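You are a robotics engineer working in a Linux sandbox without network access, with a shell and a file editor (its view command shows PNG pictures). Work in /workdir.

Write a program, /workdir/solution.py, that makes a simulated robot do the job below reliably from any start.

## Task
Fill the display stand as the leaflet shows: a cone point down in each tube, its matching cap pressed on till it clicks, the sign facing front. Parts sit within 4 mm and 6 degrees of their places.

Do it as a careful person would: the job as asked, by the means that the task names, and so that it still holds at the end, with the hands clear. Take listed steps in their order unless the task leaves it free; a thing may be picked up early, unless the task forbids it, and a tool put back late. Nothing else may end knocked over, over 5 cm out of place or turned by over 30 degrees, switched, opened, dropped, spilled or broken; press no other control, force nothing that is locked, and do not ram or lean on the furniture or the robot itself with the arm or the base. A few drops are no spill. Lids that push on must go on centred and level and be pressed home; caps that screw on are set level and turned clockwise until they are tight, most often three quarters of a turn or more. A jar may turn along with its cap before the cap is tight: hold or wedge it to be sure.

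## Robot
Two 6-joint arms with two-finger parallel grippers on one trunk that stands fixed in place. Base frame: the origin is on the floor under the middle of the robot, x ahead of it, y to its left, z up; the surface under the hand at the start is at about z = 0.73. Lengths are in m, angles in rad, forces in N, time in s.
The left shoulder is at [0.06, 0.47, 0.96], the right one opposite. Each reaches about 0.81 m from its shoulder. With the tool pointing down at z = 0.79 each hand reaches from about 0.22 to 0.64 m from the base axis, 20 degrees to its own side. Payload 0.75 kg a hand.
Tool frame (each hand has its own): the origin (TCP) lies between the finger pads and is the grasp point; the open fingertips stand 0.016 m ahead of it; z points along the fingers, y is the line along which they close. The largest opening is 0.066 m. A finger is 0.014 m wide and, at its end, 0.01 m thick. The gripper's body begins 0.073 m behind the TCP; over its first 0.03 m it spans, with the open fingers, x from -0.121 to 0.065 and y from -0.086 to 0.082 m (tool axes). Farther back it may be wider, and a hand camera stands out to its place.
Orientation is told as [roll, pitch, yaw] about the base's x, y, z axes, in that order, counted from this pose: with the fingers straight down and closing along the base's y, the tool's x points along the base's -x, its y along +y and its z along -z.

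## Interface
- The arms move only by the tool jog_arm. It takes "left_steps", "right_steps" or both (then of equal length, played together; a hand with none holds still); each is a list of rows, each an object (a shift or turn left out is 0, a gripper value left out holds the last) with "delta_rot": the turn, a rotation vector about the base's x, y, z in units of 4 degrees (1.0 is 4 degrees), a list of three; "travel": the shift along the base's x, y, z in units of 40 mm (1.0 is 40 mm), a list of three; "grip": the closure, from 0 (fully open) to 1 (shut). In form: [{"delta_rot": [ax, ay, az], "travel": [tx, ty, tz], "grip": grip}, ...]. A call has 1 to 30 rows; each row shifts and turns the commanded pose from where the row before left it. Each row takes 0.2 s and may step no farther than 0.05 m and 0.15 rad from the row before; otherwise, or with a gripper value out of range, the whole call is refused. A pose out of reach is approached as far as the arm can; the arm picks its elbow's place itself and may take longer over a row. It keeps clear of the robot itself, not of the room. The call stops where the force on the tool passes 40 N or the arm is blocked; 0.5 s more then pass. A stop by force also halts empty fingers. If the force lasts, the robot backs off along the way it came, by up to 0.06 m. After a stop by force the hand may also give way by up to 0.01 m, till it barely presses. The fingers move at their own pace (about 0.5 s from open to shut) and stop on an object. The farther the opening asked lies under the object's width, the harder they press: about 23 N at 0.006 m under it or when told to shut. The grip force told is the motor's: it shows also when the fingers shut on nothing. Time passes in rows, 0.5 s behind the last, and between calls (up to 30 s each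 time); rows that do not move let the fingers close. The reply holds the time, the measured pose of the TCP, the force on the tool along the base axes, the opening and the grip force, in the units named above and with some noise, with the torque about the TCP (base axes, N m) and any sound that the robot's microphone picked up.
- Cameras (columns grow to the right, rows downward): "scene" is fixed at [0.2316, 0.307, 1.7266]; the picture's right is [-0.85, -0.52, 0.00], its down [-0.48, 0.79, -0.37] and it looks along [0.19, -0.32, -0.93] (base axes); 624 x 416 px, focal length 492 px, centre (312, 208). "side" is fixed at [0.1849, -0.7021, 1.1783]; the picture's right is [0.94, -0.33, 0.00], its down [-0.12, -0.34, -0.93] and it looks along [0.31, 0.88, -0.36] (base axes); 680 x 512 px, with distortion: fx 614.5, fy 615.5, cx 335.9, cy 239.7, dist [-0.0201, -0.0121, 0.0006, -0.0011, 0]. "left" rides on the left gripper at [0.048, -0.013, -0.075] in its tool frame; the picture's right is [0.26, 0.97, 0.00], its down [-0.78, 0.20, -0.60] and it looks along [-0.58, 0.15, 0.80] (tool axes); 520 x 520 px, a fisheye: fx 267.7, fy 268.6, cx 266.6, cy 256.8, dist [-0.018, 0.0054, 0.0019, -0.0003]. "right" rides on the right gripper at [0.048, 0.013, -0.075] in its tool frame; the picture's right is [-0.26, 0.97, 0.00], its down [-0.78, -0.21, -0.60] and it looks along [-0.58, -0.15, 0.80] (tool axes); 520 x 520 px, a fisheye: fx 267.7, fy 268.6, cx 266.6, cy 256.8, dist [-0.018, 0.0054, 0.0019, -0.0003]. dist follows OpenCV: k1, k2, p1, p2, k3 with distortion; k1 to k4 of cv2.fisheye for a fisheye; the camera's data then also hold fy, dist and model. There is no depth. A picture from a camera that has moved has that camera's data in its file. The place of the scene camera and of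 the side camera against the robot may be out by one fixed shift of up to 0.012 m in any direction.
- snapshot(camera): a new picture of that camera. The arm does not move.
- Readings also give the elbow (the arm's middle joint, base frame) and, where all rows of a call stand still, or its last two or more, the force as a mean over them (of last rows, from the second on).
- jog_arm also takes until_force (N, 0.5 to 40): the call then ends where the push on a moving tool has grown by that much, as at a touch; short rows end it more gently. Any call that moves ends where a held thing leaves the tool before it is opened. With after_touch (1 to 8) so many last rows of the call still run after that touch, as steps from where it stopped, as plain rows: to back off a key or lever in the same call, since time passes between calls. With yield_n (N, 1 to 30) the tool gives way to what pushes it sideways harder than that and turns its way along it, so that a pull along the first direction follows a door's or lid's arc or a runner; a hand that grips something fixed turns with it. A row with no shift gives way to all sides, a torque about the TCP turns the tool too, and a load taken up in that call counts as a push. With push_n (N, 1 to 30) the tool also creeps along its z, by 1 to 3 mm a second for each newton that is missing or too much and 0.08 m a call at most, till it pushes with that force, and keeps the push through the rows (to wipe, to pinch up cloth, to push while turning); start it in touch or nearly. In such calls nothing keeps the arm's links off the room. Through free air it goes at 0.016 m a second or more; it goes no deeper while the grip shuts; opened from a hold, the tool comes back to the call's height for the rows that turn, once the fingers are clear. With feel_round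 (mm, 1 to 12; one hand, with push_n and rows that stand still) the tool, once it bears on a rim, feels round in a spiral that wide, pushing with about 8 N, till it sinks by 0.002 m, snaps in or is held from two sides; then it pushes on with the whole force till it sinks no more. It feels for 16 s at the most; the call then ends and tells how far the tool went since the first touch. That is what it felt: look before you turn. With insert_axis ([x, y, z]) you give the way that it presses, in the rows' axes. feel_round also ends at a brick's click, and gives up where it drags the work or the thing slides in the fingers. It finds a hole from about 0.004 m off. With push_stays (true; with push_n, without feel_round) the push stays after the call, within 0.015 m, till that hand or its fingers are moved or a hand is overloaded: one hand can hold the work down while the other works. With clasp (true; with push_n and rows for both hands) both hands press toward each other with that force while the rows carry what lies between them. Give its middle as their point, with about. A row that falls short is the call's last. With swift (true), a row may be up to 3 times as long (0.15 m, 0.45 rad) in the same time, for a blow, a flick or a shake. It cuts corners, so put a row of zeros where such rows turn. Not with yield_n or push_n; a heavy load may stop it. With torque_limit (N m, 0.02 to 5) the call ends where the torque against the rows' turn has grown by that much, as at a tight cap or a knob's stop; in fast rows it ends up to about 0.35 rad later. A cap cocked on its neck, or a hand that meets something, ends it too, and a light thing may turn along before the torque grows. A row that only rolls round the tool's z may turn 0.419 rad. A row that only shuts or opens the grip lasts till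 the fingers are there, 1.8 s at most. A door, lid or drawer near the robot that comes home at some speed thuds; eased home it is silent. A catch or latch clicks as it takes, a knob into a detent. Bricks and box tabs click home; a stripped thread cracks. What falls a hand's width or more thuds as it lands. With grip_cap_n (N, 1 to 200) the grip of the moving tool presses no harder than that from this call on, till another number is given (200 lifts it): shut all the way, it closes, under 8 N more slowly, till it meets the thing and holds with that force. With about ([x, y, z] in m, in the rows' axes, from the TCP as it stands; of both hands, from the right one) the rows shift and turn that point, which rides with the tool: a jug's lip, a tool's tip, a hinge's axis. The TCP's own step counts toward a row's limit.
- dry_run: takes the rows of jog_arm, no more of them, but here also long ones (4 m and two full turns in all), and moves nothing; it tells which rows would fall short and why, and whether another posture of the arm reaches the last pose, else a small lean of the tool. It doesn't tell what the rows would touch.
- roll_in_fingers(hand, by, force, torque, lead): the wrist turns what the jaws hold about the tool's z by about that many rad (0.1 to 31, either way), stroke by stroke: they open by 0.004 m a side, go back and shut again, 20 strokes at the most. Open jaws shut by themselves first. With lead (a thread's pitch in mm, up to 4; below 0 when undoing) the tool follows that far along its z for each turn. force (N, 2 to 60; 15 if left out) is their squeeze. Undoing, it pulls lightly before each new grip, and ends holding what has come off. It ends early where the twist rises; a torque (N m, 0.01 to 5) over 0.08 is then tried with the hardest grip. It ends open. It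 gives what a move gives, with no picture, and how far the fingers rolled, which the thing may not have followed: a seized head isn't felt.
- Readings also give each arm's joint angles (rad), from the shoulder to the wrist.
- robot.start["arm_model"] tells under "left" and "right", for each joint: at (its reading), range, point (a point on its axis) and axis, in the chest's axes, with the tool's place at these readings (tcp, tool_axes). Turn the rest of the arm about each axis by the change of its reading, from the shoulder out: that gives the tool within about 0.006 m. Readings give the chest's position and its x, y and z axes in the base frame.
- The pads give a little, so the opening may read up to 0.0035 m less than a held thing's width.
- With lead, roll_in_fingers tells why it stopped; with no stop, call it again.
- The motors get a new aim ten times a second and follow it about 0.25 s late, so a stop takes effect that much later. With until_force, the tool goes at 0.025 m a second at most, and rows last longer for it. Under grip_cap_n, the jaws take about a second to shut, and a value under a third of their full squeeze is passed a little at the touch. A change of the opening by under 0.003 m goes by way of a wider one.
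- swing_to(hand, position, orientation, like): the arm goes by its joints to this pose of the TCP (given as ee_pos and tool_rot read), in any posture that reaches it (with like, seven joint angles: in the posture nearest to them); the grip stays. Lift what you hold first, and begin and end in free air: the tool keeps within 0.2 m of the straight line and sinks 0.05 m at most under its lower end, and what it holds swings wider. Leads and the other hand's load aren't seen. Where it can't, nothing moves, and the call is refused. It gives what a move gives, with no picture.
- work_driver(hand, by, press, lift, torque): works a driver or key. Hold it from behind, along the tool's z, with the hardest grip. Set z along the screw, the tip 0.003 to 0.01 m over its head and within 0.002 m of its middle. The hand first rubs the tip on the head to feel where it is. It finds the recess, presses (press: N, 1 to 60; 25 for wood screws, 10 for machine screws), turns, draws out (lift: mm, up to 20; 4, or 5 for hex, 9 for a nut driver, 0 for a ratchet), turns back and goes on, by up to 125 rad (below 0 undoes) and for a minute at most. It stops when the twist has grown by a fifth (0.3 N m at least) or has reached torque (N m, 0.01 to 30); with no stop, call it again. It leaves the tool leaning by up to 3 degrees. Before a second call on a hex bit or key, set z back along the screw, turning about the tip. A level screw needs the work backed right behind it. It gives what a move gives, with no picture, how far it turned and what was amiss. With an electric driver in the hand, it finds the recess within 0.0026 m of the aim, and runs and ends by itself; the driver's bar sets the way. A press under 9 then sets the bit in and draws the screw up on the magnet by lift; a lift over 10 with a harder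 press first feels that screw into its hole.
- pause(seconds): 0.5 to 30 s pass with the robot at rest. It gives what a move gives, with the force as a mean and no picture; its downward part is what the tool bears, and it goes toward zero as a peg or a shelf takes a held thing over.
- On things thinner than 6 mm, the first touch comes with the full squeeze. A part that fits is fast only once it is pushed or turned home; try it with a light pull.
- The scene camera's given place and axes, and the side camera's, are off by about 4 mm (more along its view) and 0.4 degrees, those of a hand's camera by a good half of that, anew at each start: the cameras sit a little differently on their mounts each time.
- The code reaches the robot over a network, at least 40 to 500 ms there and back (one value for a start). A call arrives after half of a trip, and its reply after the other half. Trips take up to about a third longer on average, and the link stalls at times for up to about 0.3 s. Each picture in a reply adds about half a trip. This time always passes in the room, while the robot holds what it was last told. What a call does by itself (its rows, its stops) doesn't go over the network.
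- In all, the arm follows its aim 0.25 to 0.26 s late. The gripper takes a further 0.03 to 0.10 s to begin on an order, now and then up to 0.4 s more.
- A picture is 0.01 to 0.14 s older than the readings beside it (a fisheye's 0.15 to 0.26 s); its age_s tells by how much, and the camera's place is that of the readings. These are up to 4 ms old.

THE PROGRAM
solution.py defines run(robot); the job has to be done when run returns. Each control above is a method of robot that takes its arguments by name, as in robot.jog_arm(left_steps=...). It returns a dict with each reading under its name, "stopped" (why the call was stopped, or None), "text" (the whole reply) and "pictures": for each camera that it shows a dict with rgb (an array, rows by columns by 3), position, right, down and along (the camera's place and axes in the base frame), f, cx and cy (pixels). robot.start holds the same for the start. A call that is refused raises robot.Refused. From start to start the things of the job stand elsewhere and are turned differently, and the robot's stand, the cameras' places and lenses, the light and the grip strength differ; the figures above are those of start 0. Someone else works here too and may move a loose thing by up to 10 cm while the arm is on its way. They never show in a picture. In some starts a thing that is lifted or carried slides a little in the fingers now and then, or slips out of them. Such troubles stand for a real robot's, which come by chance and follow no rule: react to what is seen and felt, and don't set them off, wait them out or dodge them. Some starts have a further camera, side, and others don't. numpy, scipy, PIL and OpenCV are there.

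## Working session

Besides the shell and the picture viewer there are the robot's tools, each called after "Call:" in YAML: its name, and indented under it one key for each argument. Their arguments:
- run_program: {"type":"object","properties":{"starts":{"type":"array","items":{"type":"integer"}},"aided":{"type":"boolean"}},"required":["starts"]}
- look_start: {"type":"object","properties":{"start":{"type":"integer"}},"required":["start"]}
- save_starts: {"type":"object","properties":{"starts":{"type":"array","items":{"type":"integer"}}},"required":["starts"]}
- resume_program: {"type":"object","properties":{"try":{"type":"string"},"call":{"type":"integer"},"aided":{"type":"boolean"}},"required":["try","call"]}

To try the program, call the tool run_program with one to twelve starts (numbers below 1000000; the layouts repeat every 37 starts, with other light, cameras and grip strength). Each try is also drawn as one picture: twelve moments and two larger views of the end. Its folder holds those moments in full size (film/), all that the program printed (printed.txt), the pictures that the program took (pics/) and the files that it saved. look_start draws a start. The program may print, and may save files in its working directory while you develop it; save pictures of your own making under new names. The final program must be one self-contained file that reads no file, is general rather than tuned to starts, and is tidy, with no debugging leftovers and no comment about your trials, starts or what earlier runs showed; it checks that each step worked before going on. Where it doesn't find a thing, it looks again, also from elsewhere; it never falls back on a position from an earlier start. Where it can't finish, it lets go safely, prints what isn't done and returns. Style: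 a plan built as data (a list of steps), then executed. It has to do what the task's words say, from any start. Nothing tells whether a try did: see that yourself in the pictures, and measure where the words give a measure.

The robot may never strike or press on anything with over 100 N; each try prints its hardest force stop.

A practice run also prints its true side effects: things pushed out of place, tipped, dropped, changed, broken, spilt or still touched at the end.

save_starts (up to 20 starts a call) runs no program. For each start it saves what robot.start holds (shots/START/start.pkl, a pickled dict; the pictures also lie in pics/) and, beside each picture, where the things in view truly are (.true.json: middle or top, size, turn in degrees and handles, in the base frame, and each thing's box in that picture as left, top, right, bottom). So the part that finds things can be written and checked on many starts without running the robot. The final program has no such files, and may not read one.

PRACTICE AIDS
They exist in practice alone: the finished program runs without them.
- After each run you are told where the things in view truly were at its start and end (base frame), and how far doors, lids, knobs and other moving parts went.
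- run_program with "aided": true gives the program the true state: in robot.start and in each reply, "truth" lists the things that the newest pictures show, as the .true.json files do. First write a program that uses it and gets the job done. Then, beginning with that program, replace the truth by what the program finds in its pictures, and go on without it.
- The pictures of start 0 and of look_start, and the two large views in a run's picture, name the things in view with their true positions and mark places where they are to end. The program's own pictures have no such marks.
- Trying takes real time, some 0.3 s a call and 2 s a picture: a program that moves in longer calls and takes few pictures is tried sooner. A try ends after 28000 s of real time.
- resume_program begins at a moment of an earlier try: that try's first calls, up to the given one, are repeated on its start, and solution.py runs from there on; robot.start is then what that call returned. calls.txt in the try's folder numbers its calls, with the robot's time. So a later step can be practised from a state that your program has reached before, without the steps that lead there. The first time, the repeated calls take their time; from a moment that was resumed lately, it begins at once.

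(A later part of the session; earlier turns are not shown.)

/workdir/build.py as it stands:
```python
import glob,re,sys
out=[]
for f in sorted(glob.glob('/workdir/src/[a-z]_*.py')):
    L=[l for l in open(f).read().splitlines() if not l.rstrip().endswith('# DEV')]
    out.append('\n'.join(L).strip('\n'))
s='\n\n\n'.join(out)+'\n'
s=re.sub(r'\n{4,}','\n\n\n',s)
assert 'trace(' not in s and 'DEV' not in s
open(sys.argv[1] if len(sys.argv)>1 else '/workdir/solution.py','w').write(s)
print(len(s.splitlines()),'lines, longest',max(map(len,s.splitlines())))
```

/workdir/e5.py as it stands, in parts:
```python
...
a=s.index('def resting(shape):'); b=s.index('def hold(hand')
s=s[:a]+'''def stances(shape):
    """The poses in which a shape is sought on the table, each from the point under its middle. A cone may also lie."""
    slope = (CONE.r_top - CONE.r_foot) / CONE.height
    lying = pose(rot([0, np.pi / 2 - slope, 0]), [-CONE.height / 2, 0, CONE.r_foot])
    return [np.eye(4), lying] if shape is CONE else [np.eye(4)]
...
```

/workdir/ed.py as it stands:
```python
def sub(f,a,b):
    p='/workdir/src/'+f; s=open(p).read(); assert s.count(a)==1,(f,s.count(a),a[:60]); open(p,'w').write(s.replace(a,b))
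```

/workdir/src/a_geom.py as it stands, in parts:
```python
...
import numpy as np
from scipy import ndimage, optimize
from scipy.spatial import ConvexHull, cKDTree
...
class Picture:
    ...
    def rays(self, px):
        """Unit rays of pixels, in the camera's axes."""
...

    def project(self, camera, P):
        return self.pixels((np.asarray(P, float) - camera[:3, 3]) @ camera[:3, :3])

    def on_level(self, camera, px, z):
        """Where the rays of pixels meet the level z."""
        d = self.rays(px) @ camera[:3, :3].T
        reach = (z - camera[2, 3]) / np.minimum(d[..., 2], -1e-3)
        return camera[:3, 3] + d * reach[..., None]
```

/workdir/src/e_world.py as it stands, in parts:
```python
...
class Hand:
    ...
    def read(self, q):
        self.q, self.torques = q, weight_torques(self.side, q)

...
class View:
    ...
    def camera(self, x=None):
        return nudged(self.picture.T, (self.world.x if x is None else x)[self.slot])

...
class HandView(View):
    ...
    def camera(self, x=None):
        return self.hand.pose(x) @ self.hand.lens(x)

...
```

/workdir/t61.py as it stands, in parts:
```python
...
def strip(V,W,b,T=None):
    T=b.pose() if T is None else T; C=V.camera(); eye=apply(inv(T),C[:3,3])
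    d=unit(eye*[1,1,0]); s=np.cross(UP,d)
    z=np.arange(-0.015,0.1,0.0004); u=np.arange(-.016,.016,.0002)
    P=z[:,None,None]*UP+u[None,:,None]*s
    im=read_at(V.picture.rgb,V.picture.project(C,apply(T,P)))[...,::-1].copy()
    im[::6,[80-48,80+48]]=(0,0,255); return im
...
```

```bash
cd /workdir && cat src/b_kin.py src/h_plan.py
```

```text
from a_geom import *  # DEV

# -------------------------------------------------------------- kinematics

SIDE = {"left": -1.0, "right": 1.0}
SHOULDER = {"left": np.array([0.06, 0.47, 0.96]), "right": np.array([0.06, -0.47, 0.96])}
UPPER_ARM = np.array([0.06, 0.0, 0.3])
FOREARM = 0.3
HAND_LENGTH = 0.1997
FLANGE_TO_TOOL = np.array([[0.0, 0.0, 1.0], [0.0, 1.0, 0.0], [-1.0, 0.0, 0.0]])
JOINT_AXES = np.eye(3)[[2, 1, 1, 0, 1, 0]]
JOINT_LOW = np.array([-3.05, -1.81, -1.53, -3.05, -1.83, -3.05])
JOINT_HIGH = np.array([3.05, 1.22, 1.53, 3.05, 2.19, 3.05])
LINKS = np.array([[0, 0, 0], UPPER_ARM, [0, 0, 0], [FOREARM, 0, 0], [0, 0, 0], [HAND_LENGTH, 0, 0]])


def joints_from_reading(hand, angles):
    s = SIDE[hand]
    return np.array([s * angles[0], angles[1], angles[3] - np.pi / 2, s * angles[4], angles[5], s * angles[6]])


def chain(hand, q):
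    """Each joint's axis and place, and the tool's pose."""
    R, p = np.eye(3), SHOULDER[hand]
    axes, places = [], []
    for axis, angle, link in zip(JOINT_AXES, q, LINKS):
        axes.append(R @ axis)
        places.append(p)
        R = R @ rot(axis * angle)
        p = p + R @ link
    return np.array(axes), np.array(places), pose(R @ FLANGE_TO_TOOL, p)


def forward(hand, q):
    return chain(hand, q)[2]


def jacobian(hand, q):
    axes, places, T = chain(hand, q)
    return np.vstack([np.cross(axes, T[:3, 3] - places).T, axes.T])


def inverse(hand, T, near=None):
    """Joint angles, elbow up, for a tool pose; None where it is out of reach."""
    w = T[:3, 3] - HAND_LENGTH * T[:3, 2] - SHOULDER[hand]
    upper, far = np.linalg.norm(UPPER_ARM), np.linalg.norm(w)
    cosine = (far ** 2 - upper ** 2 - FOREARM ** 2) / (2 * upper * FOREARM)
    if abs(cosine) > 0.995:
        return None
    bend = np.arccos(cosine)
    rise = np.arctan2(w[2], np.hypot(w[0], w[1])) + np.arctan2(FOREARM * np.sin(bend), upper + FOREARM * cosine)
    crook = np.arctan2(UPPER_ARM[2], UPPER_ARM[0])
    q = [np.arctan2(w[1], w[0]), crook - rise, bend - crook]
    M = (rot([0, 0, q[0]]) @ rot([0, q[1] + q[2], 0])).T @ T[:3, :3] @ FLANGE_TO_TOOL.T
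    wrist = np.array([np.arctan2(M[1, 0], -M[2, 0]), np.arccos(np.clip(M[0, 0], -1, 1)), np.arctan2(M[0, 1], M[0, 2])])
    flipped = np.array([wrap(wrist[0] + np.pi), -wrist[1], wrap(wrist[2] + np.pi)])
    if near is not None and np.abs(flipped - near[3:]).sum() < np.abs(wrist - near[3:]).sum():
        wrist = flipped
    return np.r_[q, wrist]


def weight_torques(hand, q):
    """The torque that the links' weight puts on each joint."""
    axes, places, T = chain(hand, q)
    lumps = [(1, 0.8, 0.27 * places[1] + 0.73 * places[2]),
             (2, 0.74, 0.38 * places[2] + 0.62 * places[4]),
             (4, 0.12, apply(T, [0, 0, -0.15])),
             (5, 0.6, apply(T, [-0.024, 0, -0.09]))]
    torques = np.zeros(6)
    for last, mass, centre in lumps:
        moments = np.cross(centre - places[:last + 1], -9.81 * mass * UP)
        torques[:last + 1] += np.sum(moments * axes[:last + 1], axis=1)
    return torques
from g_arm import *  # DEV

# ---------------------------------------------------------------- planning

PLATFORM_TOP = 0.857
SAFE_LOW = np.array([-2.0, -1.7, -1.05, -2.7, 0.2, -2.98])
SAFE_HIGH = np.array([2.0, 1.17, 1.48, 2.7, 2.16, 2.98])
SPARE = np.array([0.0, 0.06, 0.16, 0.1, 0.08, 0.12])
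SPINS = np.radians(np.arange(-180, 180, 12))
TILTS = np.radians(np.arange(-60, 85, 5))
SIGN_PLAY = [(0.1, 0, 0), (-0.1, 0, 0)]
MEETING_POINT = np.array([0.38, 0.0, 1.02])


@dataclass(frozen=True)
class Grip:
    """How a kind of part is held: the pinch's depth under its top, the jaws' force and their openings."""
    depth: float
    force: float
    to_take: float
    to_let_go: float


GRIPS = {TUBE: Grip(0.014, 20, 0.033, 0.033), CONE: Grip(0.010, 6, 0.028, 0.028),
         CAP: Grip(0.002, 200, 0.038, 0.038), SIGN: Grip(0.006, 200, 0.02, 0.012)}


def grasp(shape, spin, tilt, aside=0.0, lower=0.0):
    """A tool pose, in a part's axes, that pinches it."""
    R = tool_axes(spin, tilt)
    return pose(R, np.array([aside, 0, shape.height - GRIPS[shape].depth - lower]) - R @ PINCH)


def tilt_cost(tilt):
    """The camera sees a held part's foot best when the fingers tilt a little away from it."""
    return 1.5 * (tilt - 0.25) ** 2 + (1.0 if tilt < -0.01 else 0.0)


@lru_cache
def grasps(shape, spare=False):
    """(cost, grasp) pairs for a kind of part, the best first; spare ones only serve to hand it over."""
    if shape is SIGN:
        ways = [(tilt_cost(tilt) / 3, grasp(SIGN, spin, tilt, aside))
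                for tilt in TILTS[6:-2] for spin in (0, np.pi) for aside in (-0.038, 0, 0.038)]
    else:
        ways = [(tilt_cost(tilt) + (shape is CAP) * 3 * tilt ** 2, grasp(shape, 0, tilt)) for tilt in TILTS]
    if spare and shape is SIGN:
        ways += [(1.0, grasp(SIGN, spin, np.pi, aside, lower=0.03)) for spin in (0, np.pi) for aside in (-0.038, 0.038)]
    if spare and shape in (TUBE, CONE):
        ways += [(1.0, grasp(shape, 0, tilt, lower=0.05)) for tilt in np.radians(np.arange(50, 140, 10))]
    if spare and shape is CONE:
        ways += [(1.5, backed(grasp(CONE, 0, tilt, lower=0.04), 0.005)) for tilt in np.radians([70, 90, 110])]
    return sorted(ways, key=first)


def spun(T, spin):
    return T @ flat_pose(0, 0, spin, 0)


def spins(shape, T):
    """The turns about its own axis that leave a part at T the same, with the jaws closing level."""
    return (0.0,) if shape is SIGN else SPINS if T[2, 2] > 0.9 else (0.0, np.pi)


def squared(shape, G):
    """A grasp without the spin or lean with which it was taken: the jaws set a part square to them."""
    turn = [np.arctan(G[2, 1] / G[1, 1]), 0, 0] if shape is SIGN else [0, 0, np.arctan2(-G[0, 1], G[1, 1])]
    return pose(rot(turn).T) @ G


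def backed(T, distance):
    return T @ pose(None, -distance * UP)


class Hull:
    """A convex piece, grown by a padding."""

    def __init__(self, corners, padding=0.0):
        hull = ConvexHull(corners)
        self.corners, self.padding = corners[hull.vertices], padding
        self.normals = np.r_[np.unique(hull.equations[:, :3].round(2), axis=0), ALL_WAYS]
        self.reach = (self.corners @ self.normals.T).max(0) + padding
        self.wire = np.concatenate([np.linspace(corners[a], corners[b], 6) for a, b, _ in hull.simplices])

    def distance(self, P):
        near = P[np.all((P > self.corners.min(0) - 0.04) & (P < self.corners.max(0) + 0.04), 1)]
        return (near @ self.normals.T - self.reach).max(1).min(initial=0.04)


@lru_cache
def hand_solid(opening):
    """The hand's hulls; those away from the fingertips are less well known."""
    return [Hull(corners, padding) for corners, padding in zip(hand_hulls(opening), [0, 0, 0.002, 0.002] + [0.004] * 5)]


def loaded(shape, local):
    """The hulls of a hand with a part in it."""
    return hand_solid(round(shape.width(inv(local)), 3)) + [Hull(apply(local, shape.skin))]


def wire(T, hulls):
    return apply(T, np.concatenate([hull.wire for hull in hulls]))


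def lowest(T, hulls):
    return min(apply(T, hull.corners)[:, 2].min() - hull.padding for hull in hulls)


class Room:
    """The things that an arm has to keep clear of."""

    def __init__(self, world, but=(), more=np.zeros((0, 3))):
        bodies = [b for b in world.bodies if not isinstance(b.parent, Hand)]
        self.hands, self.table, self.platform_edge = list(world.hands.values()), world.table, world.platform_edge
        self.points = np.concatenate([more] + [apply(b.pose(), b.shape.skin) for b in bodies if b not in but])
        self.ceiling = max([TABLE + 0.125] + [b.top[2] for b in bodies if b.shape is not LEAFLET]) + 0.014

    def over(self, T, height):
        """A tool pose lifted, on a slant where the robot's platform overhangs."""
        return shifted(T, [np.clip(self.platform_edge + 0.045 - T[0, 3], 0, height), 0, height])

    def raised(self, T, hulls):
        """A tool pose lifted till the hulls can pass over everything."""
        return self.over(T, max(self.ceiling - lowest(T, hulls), 0))

    def free_spots(self):
        """(cost, pose) pairs for places on the table that are clear of everything, those between the arms first."""
        spots = lattice(np.maximum(self.table[0] + 0.02, (0.24, -0.4)), self.table[1] - 0.02, TABLE, 0.035)
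        spots = spots[cKDTree(self.points[:, :2]).query(spots[:, :2])[0] > 0.05]
        return sorted(((5 * np.hypot(x - 0.3, 2 * y), pose(None, (x, y, z))) for x, y, z in spots), key=first)

    def clearance(self, side, q, T, hulls):
        _, places, read = chain(side, q)
        P = apply(inv(T), self.points)
        P = P[np.linalg.norm(P - [0, 0, -0.07], axis=1) < 0.24]
        edges, forearm = wire(read @ pose(None, [-FINGER_X, 0, 0]), hulls[2:]), np.linspace(places[2], places[4], 8)
        return min(min(hull.distance(P) for hull in hulls), lowest(T, hulls) - TABLE + 0.004,
                   np.maximum(edges[:, 0] - self.platform_edge, edges[:, 2] - PLATFORM_TOP).min(),
                   np.linalg.norm(self.points[::7, None] - forearm, axis=-1).min(initial=1.0) - 0.045)

    def squeeze_cost(self, hand, T, hulls, least):
        room = self.clearance(hand.side, rough_joints(hand, T), T, hulls)
        return np.inf if room < least else 3 * max(1 - (room - least) / 0.008, 0) ** 2

    def cheapest(self, hand, poses, hulls, load, limit, margin=1.0):
        """The cost and index of the best of some tool poses, from which the hand must also be able to rise with a load."""
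        costs = [posture_cost(hand, T, margin) for T in poses]
        best = limit, None
        for k in np.argsort(costs):
            if costs[k] >= best[0]:
                break
            cost = max(costs[k], posture_cost(hand, self.raised(poses[k], load), margin))
            if cost < best[0]:
                cost += self.squeeze_cost(hand, poses[k], hulls, least=0.003 * margin)
            if cost < best[0]:
                best = cost, k
        return best if best[1] is not None else (np.inf, None)


def rough_joints(hand, T):
    if np.linalg.norm(T[:3, 3] - HAND_LENGTH * T[:3, 2] - SHOULDER[hand.side]) > 0.6:
        return None
    q = inverse(hand.side, T)
    return None if q is None else q - hand.world.x[hand.offsets]


def posture_cost(hand, T, margin=1.0):
    """Low where the wrist is untwisted and well bent and the elbow is not stretched; plans keep a margin to spare."""
    q = rough_joints(hand, T)
    if q is None or np.any(q < SAFE_LOW + margin * SPARE) or np.any(q > SAFE_HIGH - margin * SPARE):
        return np.inf
    return 0.2 * q[3] ** 2 + 0.1 * q[5] ** 2 + 6 * max(0.65 - q[4], 0) ** 2 + 5 * max(-0.55 - q[2], 0) ** 2


def plan_taking(room, hand, shape, T, G, limit=np.inf):
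    """The cost of taking a part that has the pose T by a grasp, and that grasp in its best spin or lean."""
    best = np.inf, None
    for extra, turns in ((0, np.outer(spins(shape, T), UP)), (1.5, SIGN_PLAY if shape is SIGN else [])):
        options = [pose(rot(turn)) @ G for turn in turns]
        cost, k = room.cheapest(hand, [T @ option for option in options], hand_solid(GRIPS[shape].to_take),
                                loaded(shape, inv(G)), min(limit, best[0]) - extra)
        if k is not None:
            best = cost + extra, options[k]
    return best


def taking_cost(room, shape, T):
    best = np.inf
    for (cost, G), hand in itertools.product(grasps(shape), room.hands):
        best = min(best, cost + plan_taking(room, hand, shape, T, G, best - cost)[0]) if cost < best else best
    return best


def plan_placing(room, hand, shape, G, targets, limit=np.inf, margin=1.0):
    """The cost of the best (cost, pose) target for a part held by a grasp, with its index and the part's spin in it."""
    best = np.inf, None, None
    for index, (extra, target) in enumerate(targets):
        options = spins(shape, target)
        cost, k = room.cheapest(hand, [spun(target, spin) @ G for spin in options], hand_solid(GRIPS[shape].to_let_go),
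                                loaded(shape, inv(G)), min(limit, best[0]) - extra, margin)
        if k is not None:
            best = cost + extra, index, options[k]
    return best


def plan_ends(room, shape, targets, limit=np.inf):
    """Each (cost, hand, grasp, target's index) by which a part can be held at a target, the best first."""
    ends = [(cost, hand, G, plan_placing(room, hand, shape, G, targets, limit - cost))
            for (cost, G), hand in itertools.product(grasps(shape), room.hands)]
    return sorted(((cost + more, hand, G, index) for cost, hand, G, (more, index, _) in ends if index is not None), key=first)


def plan_move(room, shape, T, targets, limit=np.inf):
    """The cost of the best way for one hand to bring a part from the pose T to a target, and that way: [(hand, grasp)]."""
    best = np.inf, None
    for (cost, G), hand in itertools.product(grasps(shape), room.hands):
        if cost >= limit:
            break
        taking, taken = plan_taking(room, hand, shape, T, G, limit - cost)
        if taken is not None:
            cost += taking + plan_placing(room, hand, shape, G, targets, limit - cost - taking)[0]
            if cost < limit:
                limit, best = cost, (cost, [(hand, taken)])
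    return best


def plan_carry(room, part, targets, limit=np.inf):
    """Like plan_move, for a part where it is, which may be in a hand."""
    if not isinstance(part.parent, Hand):
        return plan_move(room, part.shape, part.pose(), targets, limit)
    G = inv(part.local_pose())
    return plan_placing(room, part.parent, part.shape, G, targets, limit, margin=0.0)[0], [(part.parent, G)]


def plan_staging(room, part, targets, limit=np.inf):
    """Like plan_carry, with a stop on the table for a new grasp: (None, the part's pose there)."""
    best = np.inf, None
    for _, spot in room.free_spots()[:12]:
        cost, there = plan_carry(room, part, [(2.0, spot)], limit)
        more, onward = plan_move(room, part.shape, spot, targets, limit - cost) if cost < limit else (np.inf, None)
        if cost + more < limit:
            limit, best = cost + more - 0.5, (cost + more, there + [(None, spot)] + onward)
    return best


def approach(hand, T):
    """The poses by which a hand comes to T in a hand-over; the first gives its camera a view from aside."""
    return [T @ pose(None, [0, SIDE[hand.side] * aside, -back]) for aside, back in ((0.05, 0.07), (0, 0.035), (0, 0))]


def hands_apart(shape, A, taker, B, margin):
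    """Whether two hands keep clear of each other while one comes to a part by the grasp B and the other leaves A."""
    if np.linalg.norm(apply(A, PINCH) - apply(B, PINCH)) < 0.03 or A[:3, 2] @ B[:3, 2] > 0.65 - 0.05 * margin:
        return False
    hulls = hand_solid(GRIPS[shape].to_take)
    for giving, taking in [(A, T) for T in approach(taker, B)[::-1]] + [(backed(A, back), B) for back in (0.035, 0.07)]:
        edges = wire(inv(giving) @ taking, hulls)
        if any(hull.distance(edges) < 0.005 + 0.004 * margin for hull in hulls):
            return False
    return True


def plan_meeting(shape, giver, A, taker, B, margin=1.0):
    """The cost of a hand-over in the air between the arms, the part's pose in it and the taker's grasp."""
    best = np.inf, None, None
    for spin in (0.0,) if shape is SIGN else np.arange(4) * np.pi / 2:
        G = flat_pose(0, 0, spin, 0) @ B
        if not hands_apart(shape, A, taker, G, margin):
            continue
        across = unit(A[:3, 2] - G[:3, 2]) * SIDE[giver.side]
        aside = unit(np.cross(across, [0.3, 0.5, 0.8]))
        axes, middle = np.array([aside, across, np.cross(aside, across)]), (apply(A, PINCH) + apply(G, PINCH)) / 2
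        for turn in SPINS:
            R = rot([0, turn, 0]) @ axes
            T = pose(R, MEETING_POINT - R @ middle)
            cost = posture_cost(giver, T @ A, margin)
            if cost < best[0]:
                cost += posture_cost(taker, T @ G, margin) + 0.5 * (2 + T[2, :3] @ (A[:3, 2] + G[:3, 2]))
            if cost < best[0] and (posture_cost(giver, backed(T @ A, 0.07), margin)
                                   + posture_cost(taker, approach(taker, T @ G)[0], margin) < np.inf):
                best = cost, T, G
    return best


def plan_relay(room, part, targets, limit=np.inf):
    """Like plan_carry, by up to three hand-overs."""
    shape = part.shape
    options = [(cost, hand, G) for cost, G in grasps(shape, True) for hand in room.hands]
    ends = [end[:3] for end in plan_ends(room, shape, targets, limit)]
    if isinstance(part.parent, Hand):
        routes = [(0.0, [(part.parent, inv(part.local_pose()))])]
    else:
        taken = [(cost, hand, *plan_taking(room, hand, shape, part.pose(), G)) for cost, hand, G in options]
        routes = [(cost + more, [(hand, G)]) for cost, hand, more, G in taken if G is not None]

    def handed_on(routes, takers):
        longer, routes = [], sorted(routes, key=first)
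        for cost, hand, G in takers:
            for so_far, route in routes:
                giver, A = route[-1]
                more, _, B = plan_meeting(shape, giver, squared(shape, A), hand, G) if giver is not hand else [None] * 3
                if B is not None:
                    longer.append((so_far + cost + more + 1, route + [(hand, B)]))
                    break
        return longer

    best = np.inf, None
    for handed in range(3):
        if not routes or not ends or (handed and best[0] < min(routes, key=first)[0] + ends[0][0] + 4):
            break
        routes = handed_on(routes, options) if handed else routes
        best = min([best] + handed_on(routes, ends), key=first)
    return best


def plan_view(room, hand, point, far, turn=0.0, tilt=0.0, subject=None):
    """A tool pose above everything, about this far from a point, from which the camera has it in view; or None."""
    toward, hulls = point - SHOULDER[hand.side], hand_solid(FULL_OPENING)
    best = np.inf, None
    for more, off in itertools.product(np.radians(np.arange(0, 70, 7)), (0, -0.35, 0.35, -0.7, 0.7)):
        R = tool_axes(np.arctan2(toward[1], toward[0]) + turn + off, tilt + more)
        T = room.raised(pose(R, point - R @ [0, 0, far]), hulls)
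        cost = more + 2 * abs(off) + posture_cost(hand, T)
        if cost < best[0] and subject:
            cost += 6 * hand.world.hidden((T @ hand.lens())[:3, 3], apply(subject.pose(), subject.shape.skin), subject).mean()
        if cost < best[0]:
            cost += room.squeeze_cost(hand, T, hulls, least=0.015)
        if cost < best[0]:
            best = cost, T
    return best[1]


def plan_route(room, arm, goal, hulls):
    """A joint path to a true tool pose that keeps the hulls over everything, or as high as they are at its ends."""
    hand = arm.hand
    floor = min(room.ceiling, lowest(hand.pose(), hulls), lowest(goal, hulls)) - 0.004
    for arch in (0.0, 0.04, 0.08, 0.14, 0.22, 0.32, 0.45):
        path = arm.arched_path(goal, arch)
        poses = [hand.pose(q=q) for q in path]
        if all(lowest(T, hulls) > floor and room.clearance(hand.side, q, T, hulls) > 0.004 for q, T in zip(path, poses)):
            return path
    raise Trouble("there is no clear way")
```

```bash
cd /workdir && python build.py cand_038.py && python - <<'E'
import ast,re,collections
s=open('/workdir/cand_038.py').read(); t=ast.parse(s)
names=collections.Counter(re.findall(r'[A-Za-z_]\w*',s))
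defs=[n.name for n in ast.walk(t) if isinstance(n,(ast.FunctionDef,ast.ClassDef))]
consts=[x.id for n in t.body if isinstance(n,ast.Assign) for tg in n.targets for x in ast.walk(tg) if isinstance(x,ast.Name)]
print('unused:',[d for d in defs+consts if names[d]<2 and not d.startswith('__')])
attrs={n.attr for n in ast.walk(t) if isinstance(n,ast.Attribute) and isinstance(n.ctx,ast.Store)}
loads={n.attr for n in ast.walk(t) if isinstance(n,ast.Attribute) and isinstance(n.ctx,ast.Load)}
print('write-only attrs:',attrs-loads)
print('imports:',[(a.asname or a.name,names[a.asname or a.name]) for n in t.body if isinstance(n,(ast.Import,ast.ImportFrom)) for a in n.names])
print([w for w in ('open(','truth','pickle','debug','trial','TODO','sleep') if w in s])
print([l.strip() for l in s.splitlines() if 'print(' in l])
E
```

```text
2366 lines, longest 130
unused: ['run', 'on_level', 'JOINT_LOW']
write-only attrs: set()
imports: [('contextlib', 2), ('itertools', 10), ('dataclass', 6), ('cached_property', 2), ('lru_cache', 3), ('cv2', 18), ('np', 500), ('ndimage', 5), ('optimize', 1), ('ConvexHull', 2), ('cKDTree', 2), ('Rotation', 3)]
[]
['print(f"{step.label}: {trouble}")', 'print("not done: " + "; ".join(step.label for step in left) if left else "done")']
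```

```bash
cd /workdir && python - <<'E'
from ed import sub
sub('a_geom.py','from scipy import ndimage, optimize','from scipy import ndimage')
sub('a_geom.py','''

    def on_level(self, camera, px, z):
        """Where the rays of pixels meet the level z."""
        d = self.rays(px) @ camera[:3, :3].T
        reach = (z - camera[2, 3]) / np.minimum(d[..., 2], -1e-3)
        return camera[:3, 3] + d * reach[..., None]''','')
sub('b_kin.py','JOINT_LOW = np.array([-3.05, -1.81, -1.53, -3.05, -1.83, -3.05])\n','')
E
grep -n "rays(" src/*.py
```

```text
src/a_geom.py:129:    def rays(self, px):
```

```bash
cd /workdir && python - <<'E'
import re
p='src/a_geom.py'; s=open(p).read()
a=s.index('    def rays(self, px):'); b=s.index('    def project(self, camera, P):')
open(p,'w').write(s[:a]+s[b:])
E
tail -42 src/a_geom.py; python build.py && cp solution.py cand_038.py && cp -r src src_bak8 && python - <<'E'
import ast,re,collections,builtins,symtable
s=open('/workdir/solution.py').read(); t=ast.parse(s)
names=collections.Counter(re.findall(r'[A-Za-z_]\w*',s))
defs=[n.name for n in ast.walk(t) if isinstance(n,(ast.FunctionDef,ast.ClassDef))]
print('unused:',[d for d in defs if names[d]<2 and not d.startswith('__')])
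import solution
def walk(tb):
    for sy in tb.get_symbols():
        if sy.is_global() and sy.is_referenced() and not hasattr(solution,sy.get_name()) and not hasattr(builtins,sy.get_name()): print('undefined',tb.get_name(),sy.get_name())
    for c in tb.get_children(): walk(c)
walk(symtable.symtable(s,'s','exec')); print('checked')
E
```

```text
def nearest_rotation(M):
    U, _, Vt = np.linalg.svd(M)
    return U @ Vt


class Picture:
    """A picture with its lens; T is the camera's pose as the robot tells it."""

    def __init__(self, data):
        self.rgb = np.ascontiguousarray(data["rgb"])
        self.height, self.width = self.rgb.shape[:2]
        self.focal = np.array([data["f"], data.get("fy", data["f"])], float)
        self.centre = np.array([data["cx"], data["cy"]], float) - 0.5
        self.fisheye = data.get("model") == "fisheye"
        self.dist = np.array(data.get("dist", np.zeros(5)), float)
        axes = np.column_stack([data["right"], data["down"], data["along"]])
        self.T = pose(nearest_rotation(axes), data["position"])

    def _fisheye_radius(self, angle):
        s, k = angle * angle, self.dist
        return angle * (1 + s * (k[0] + s * (k[1] + s * (k[2] + s * k[3]))))

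    def _distort(self, xy):
        k1, k2, p1, p2, k3 = self.dist
        x, y = xy[..., 0], xy[..., 1]
        s = np.minimum(x * x + y * y, 1.5)
        g = 1 + s * (k1 + s * (k2 + s * k3))
        return np.stack([x * g + 2 * p1 * x * y + p2 * (s + 2 * x * x),
                         y * g + p1 * (s + 2 * y * y) + 2 * p2 * x * y], -1)

    def pixels(self, P):
        """Pixels of points given in the camera's axes."""
        if self.fisheye:
            r = np.maximum(np.hypot(P[..., 0], P[..., 1]), 1e-9)
            angle = np.minimum(np.arctan2(r, P[..., 2]), 1.6)
            xy = P[..., :2] * (self._fisheye_radius(angle) / r)[..., None]
        else:
            xy = self._distort(P[..., :2] / np.maximum(P[..., 2:], 1e-3))
        return xy * self.focal + self.centre

    def project(self, camera, P):
        return self.pixels((np.asarray(P, float) - camera[:3, 3]) @ camera[:3, :3])
2345 lines, longest 130
unused: ['run']
undefined top way
undefined top y
undefined top x
undefined top side
undefined top more
undefined top cost
undefined top lean
undefined top self
checked
```

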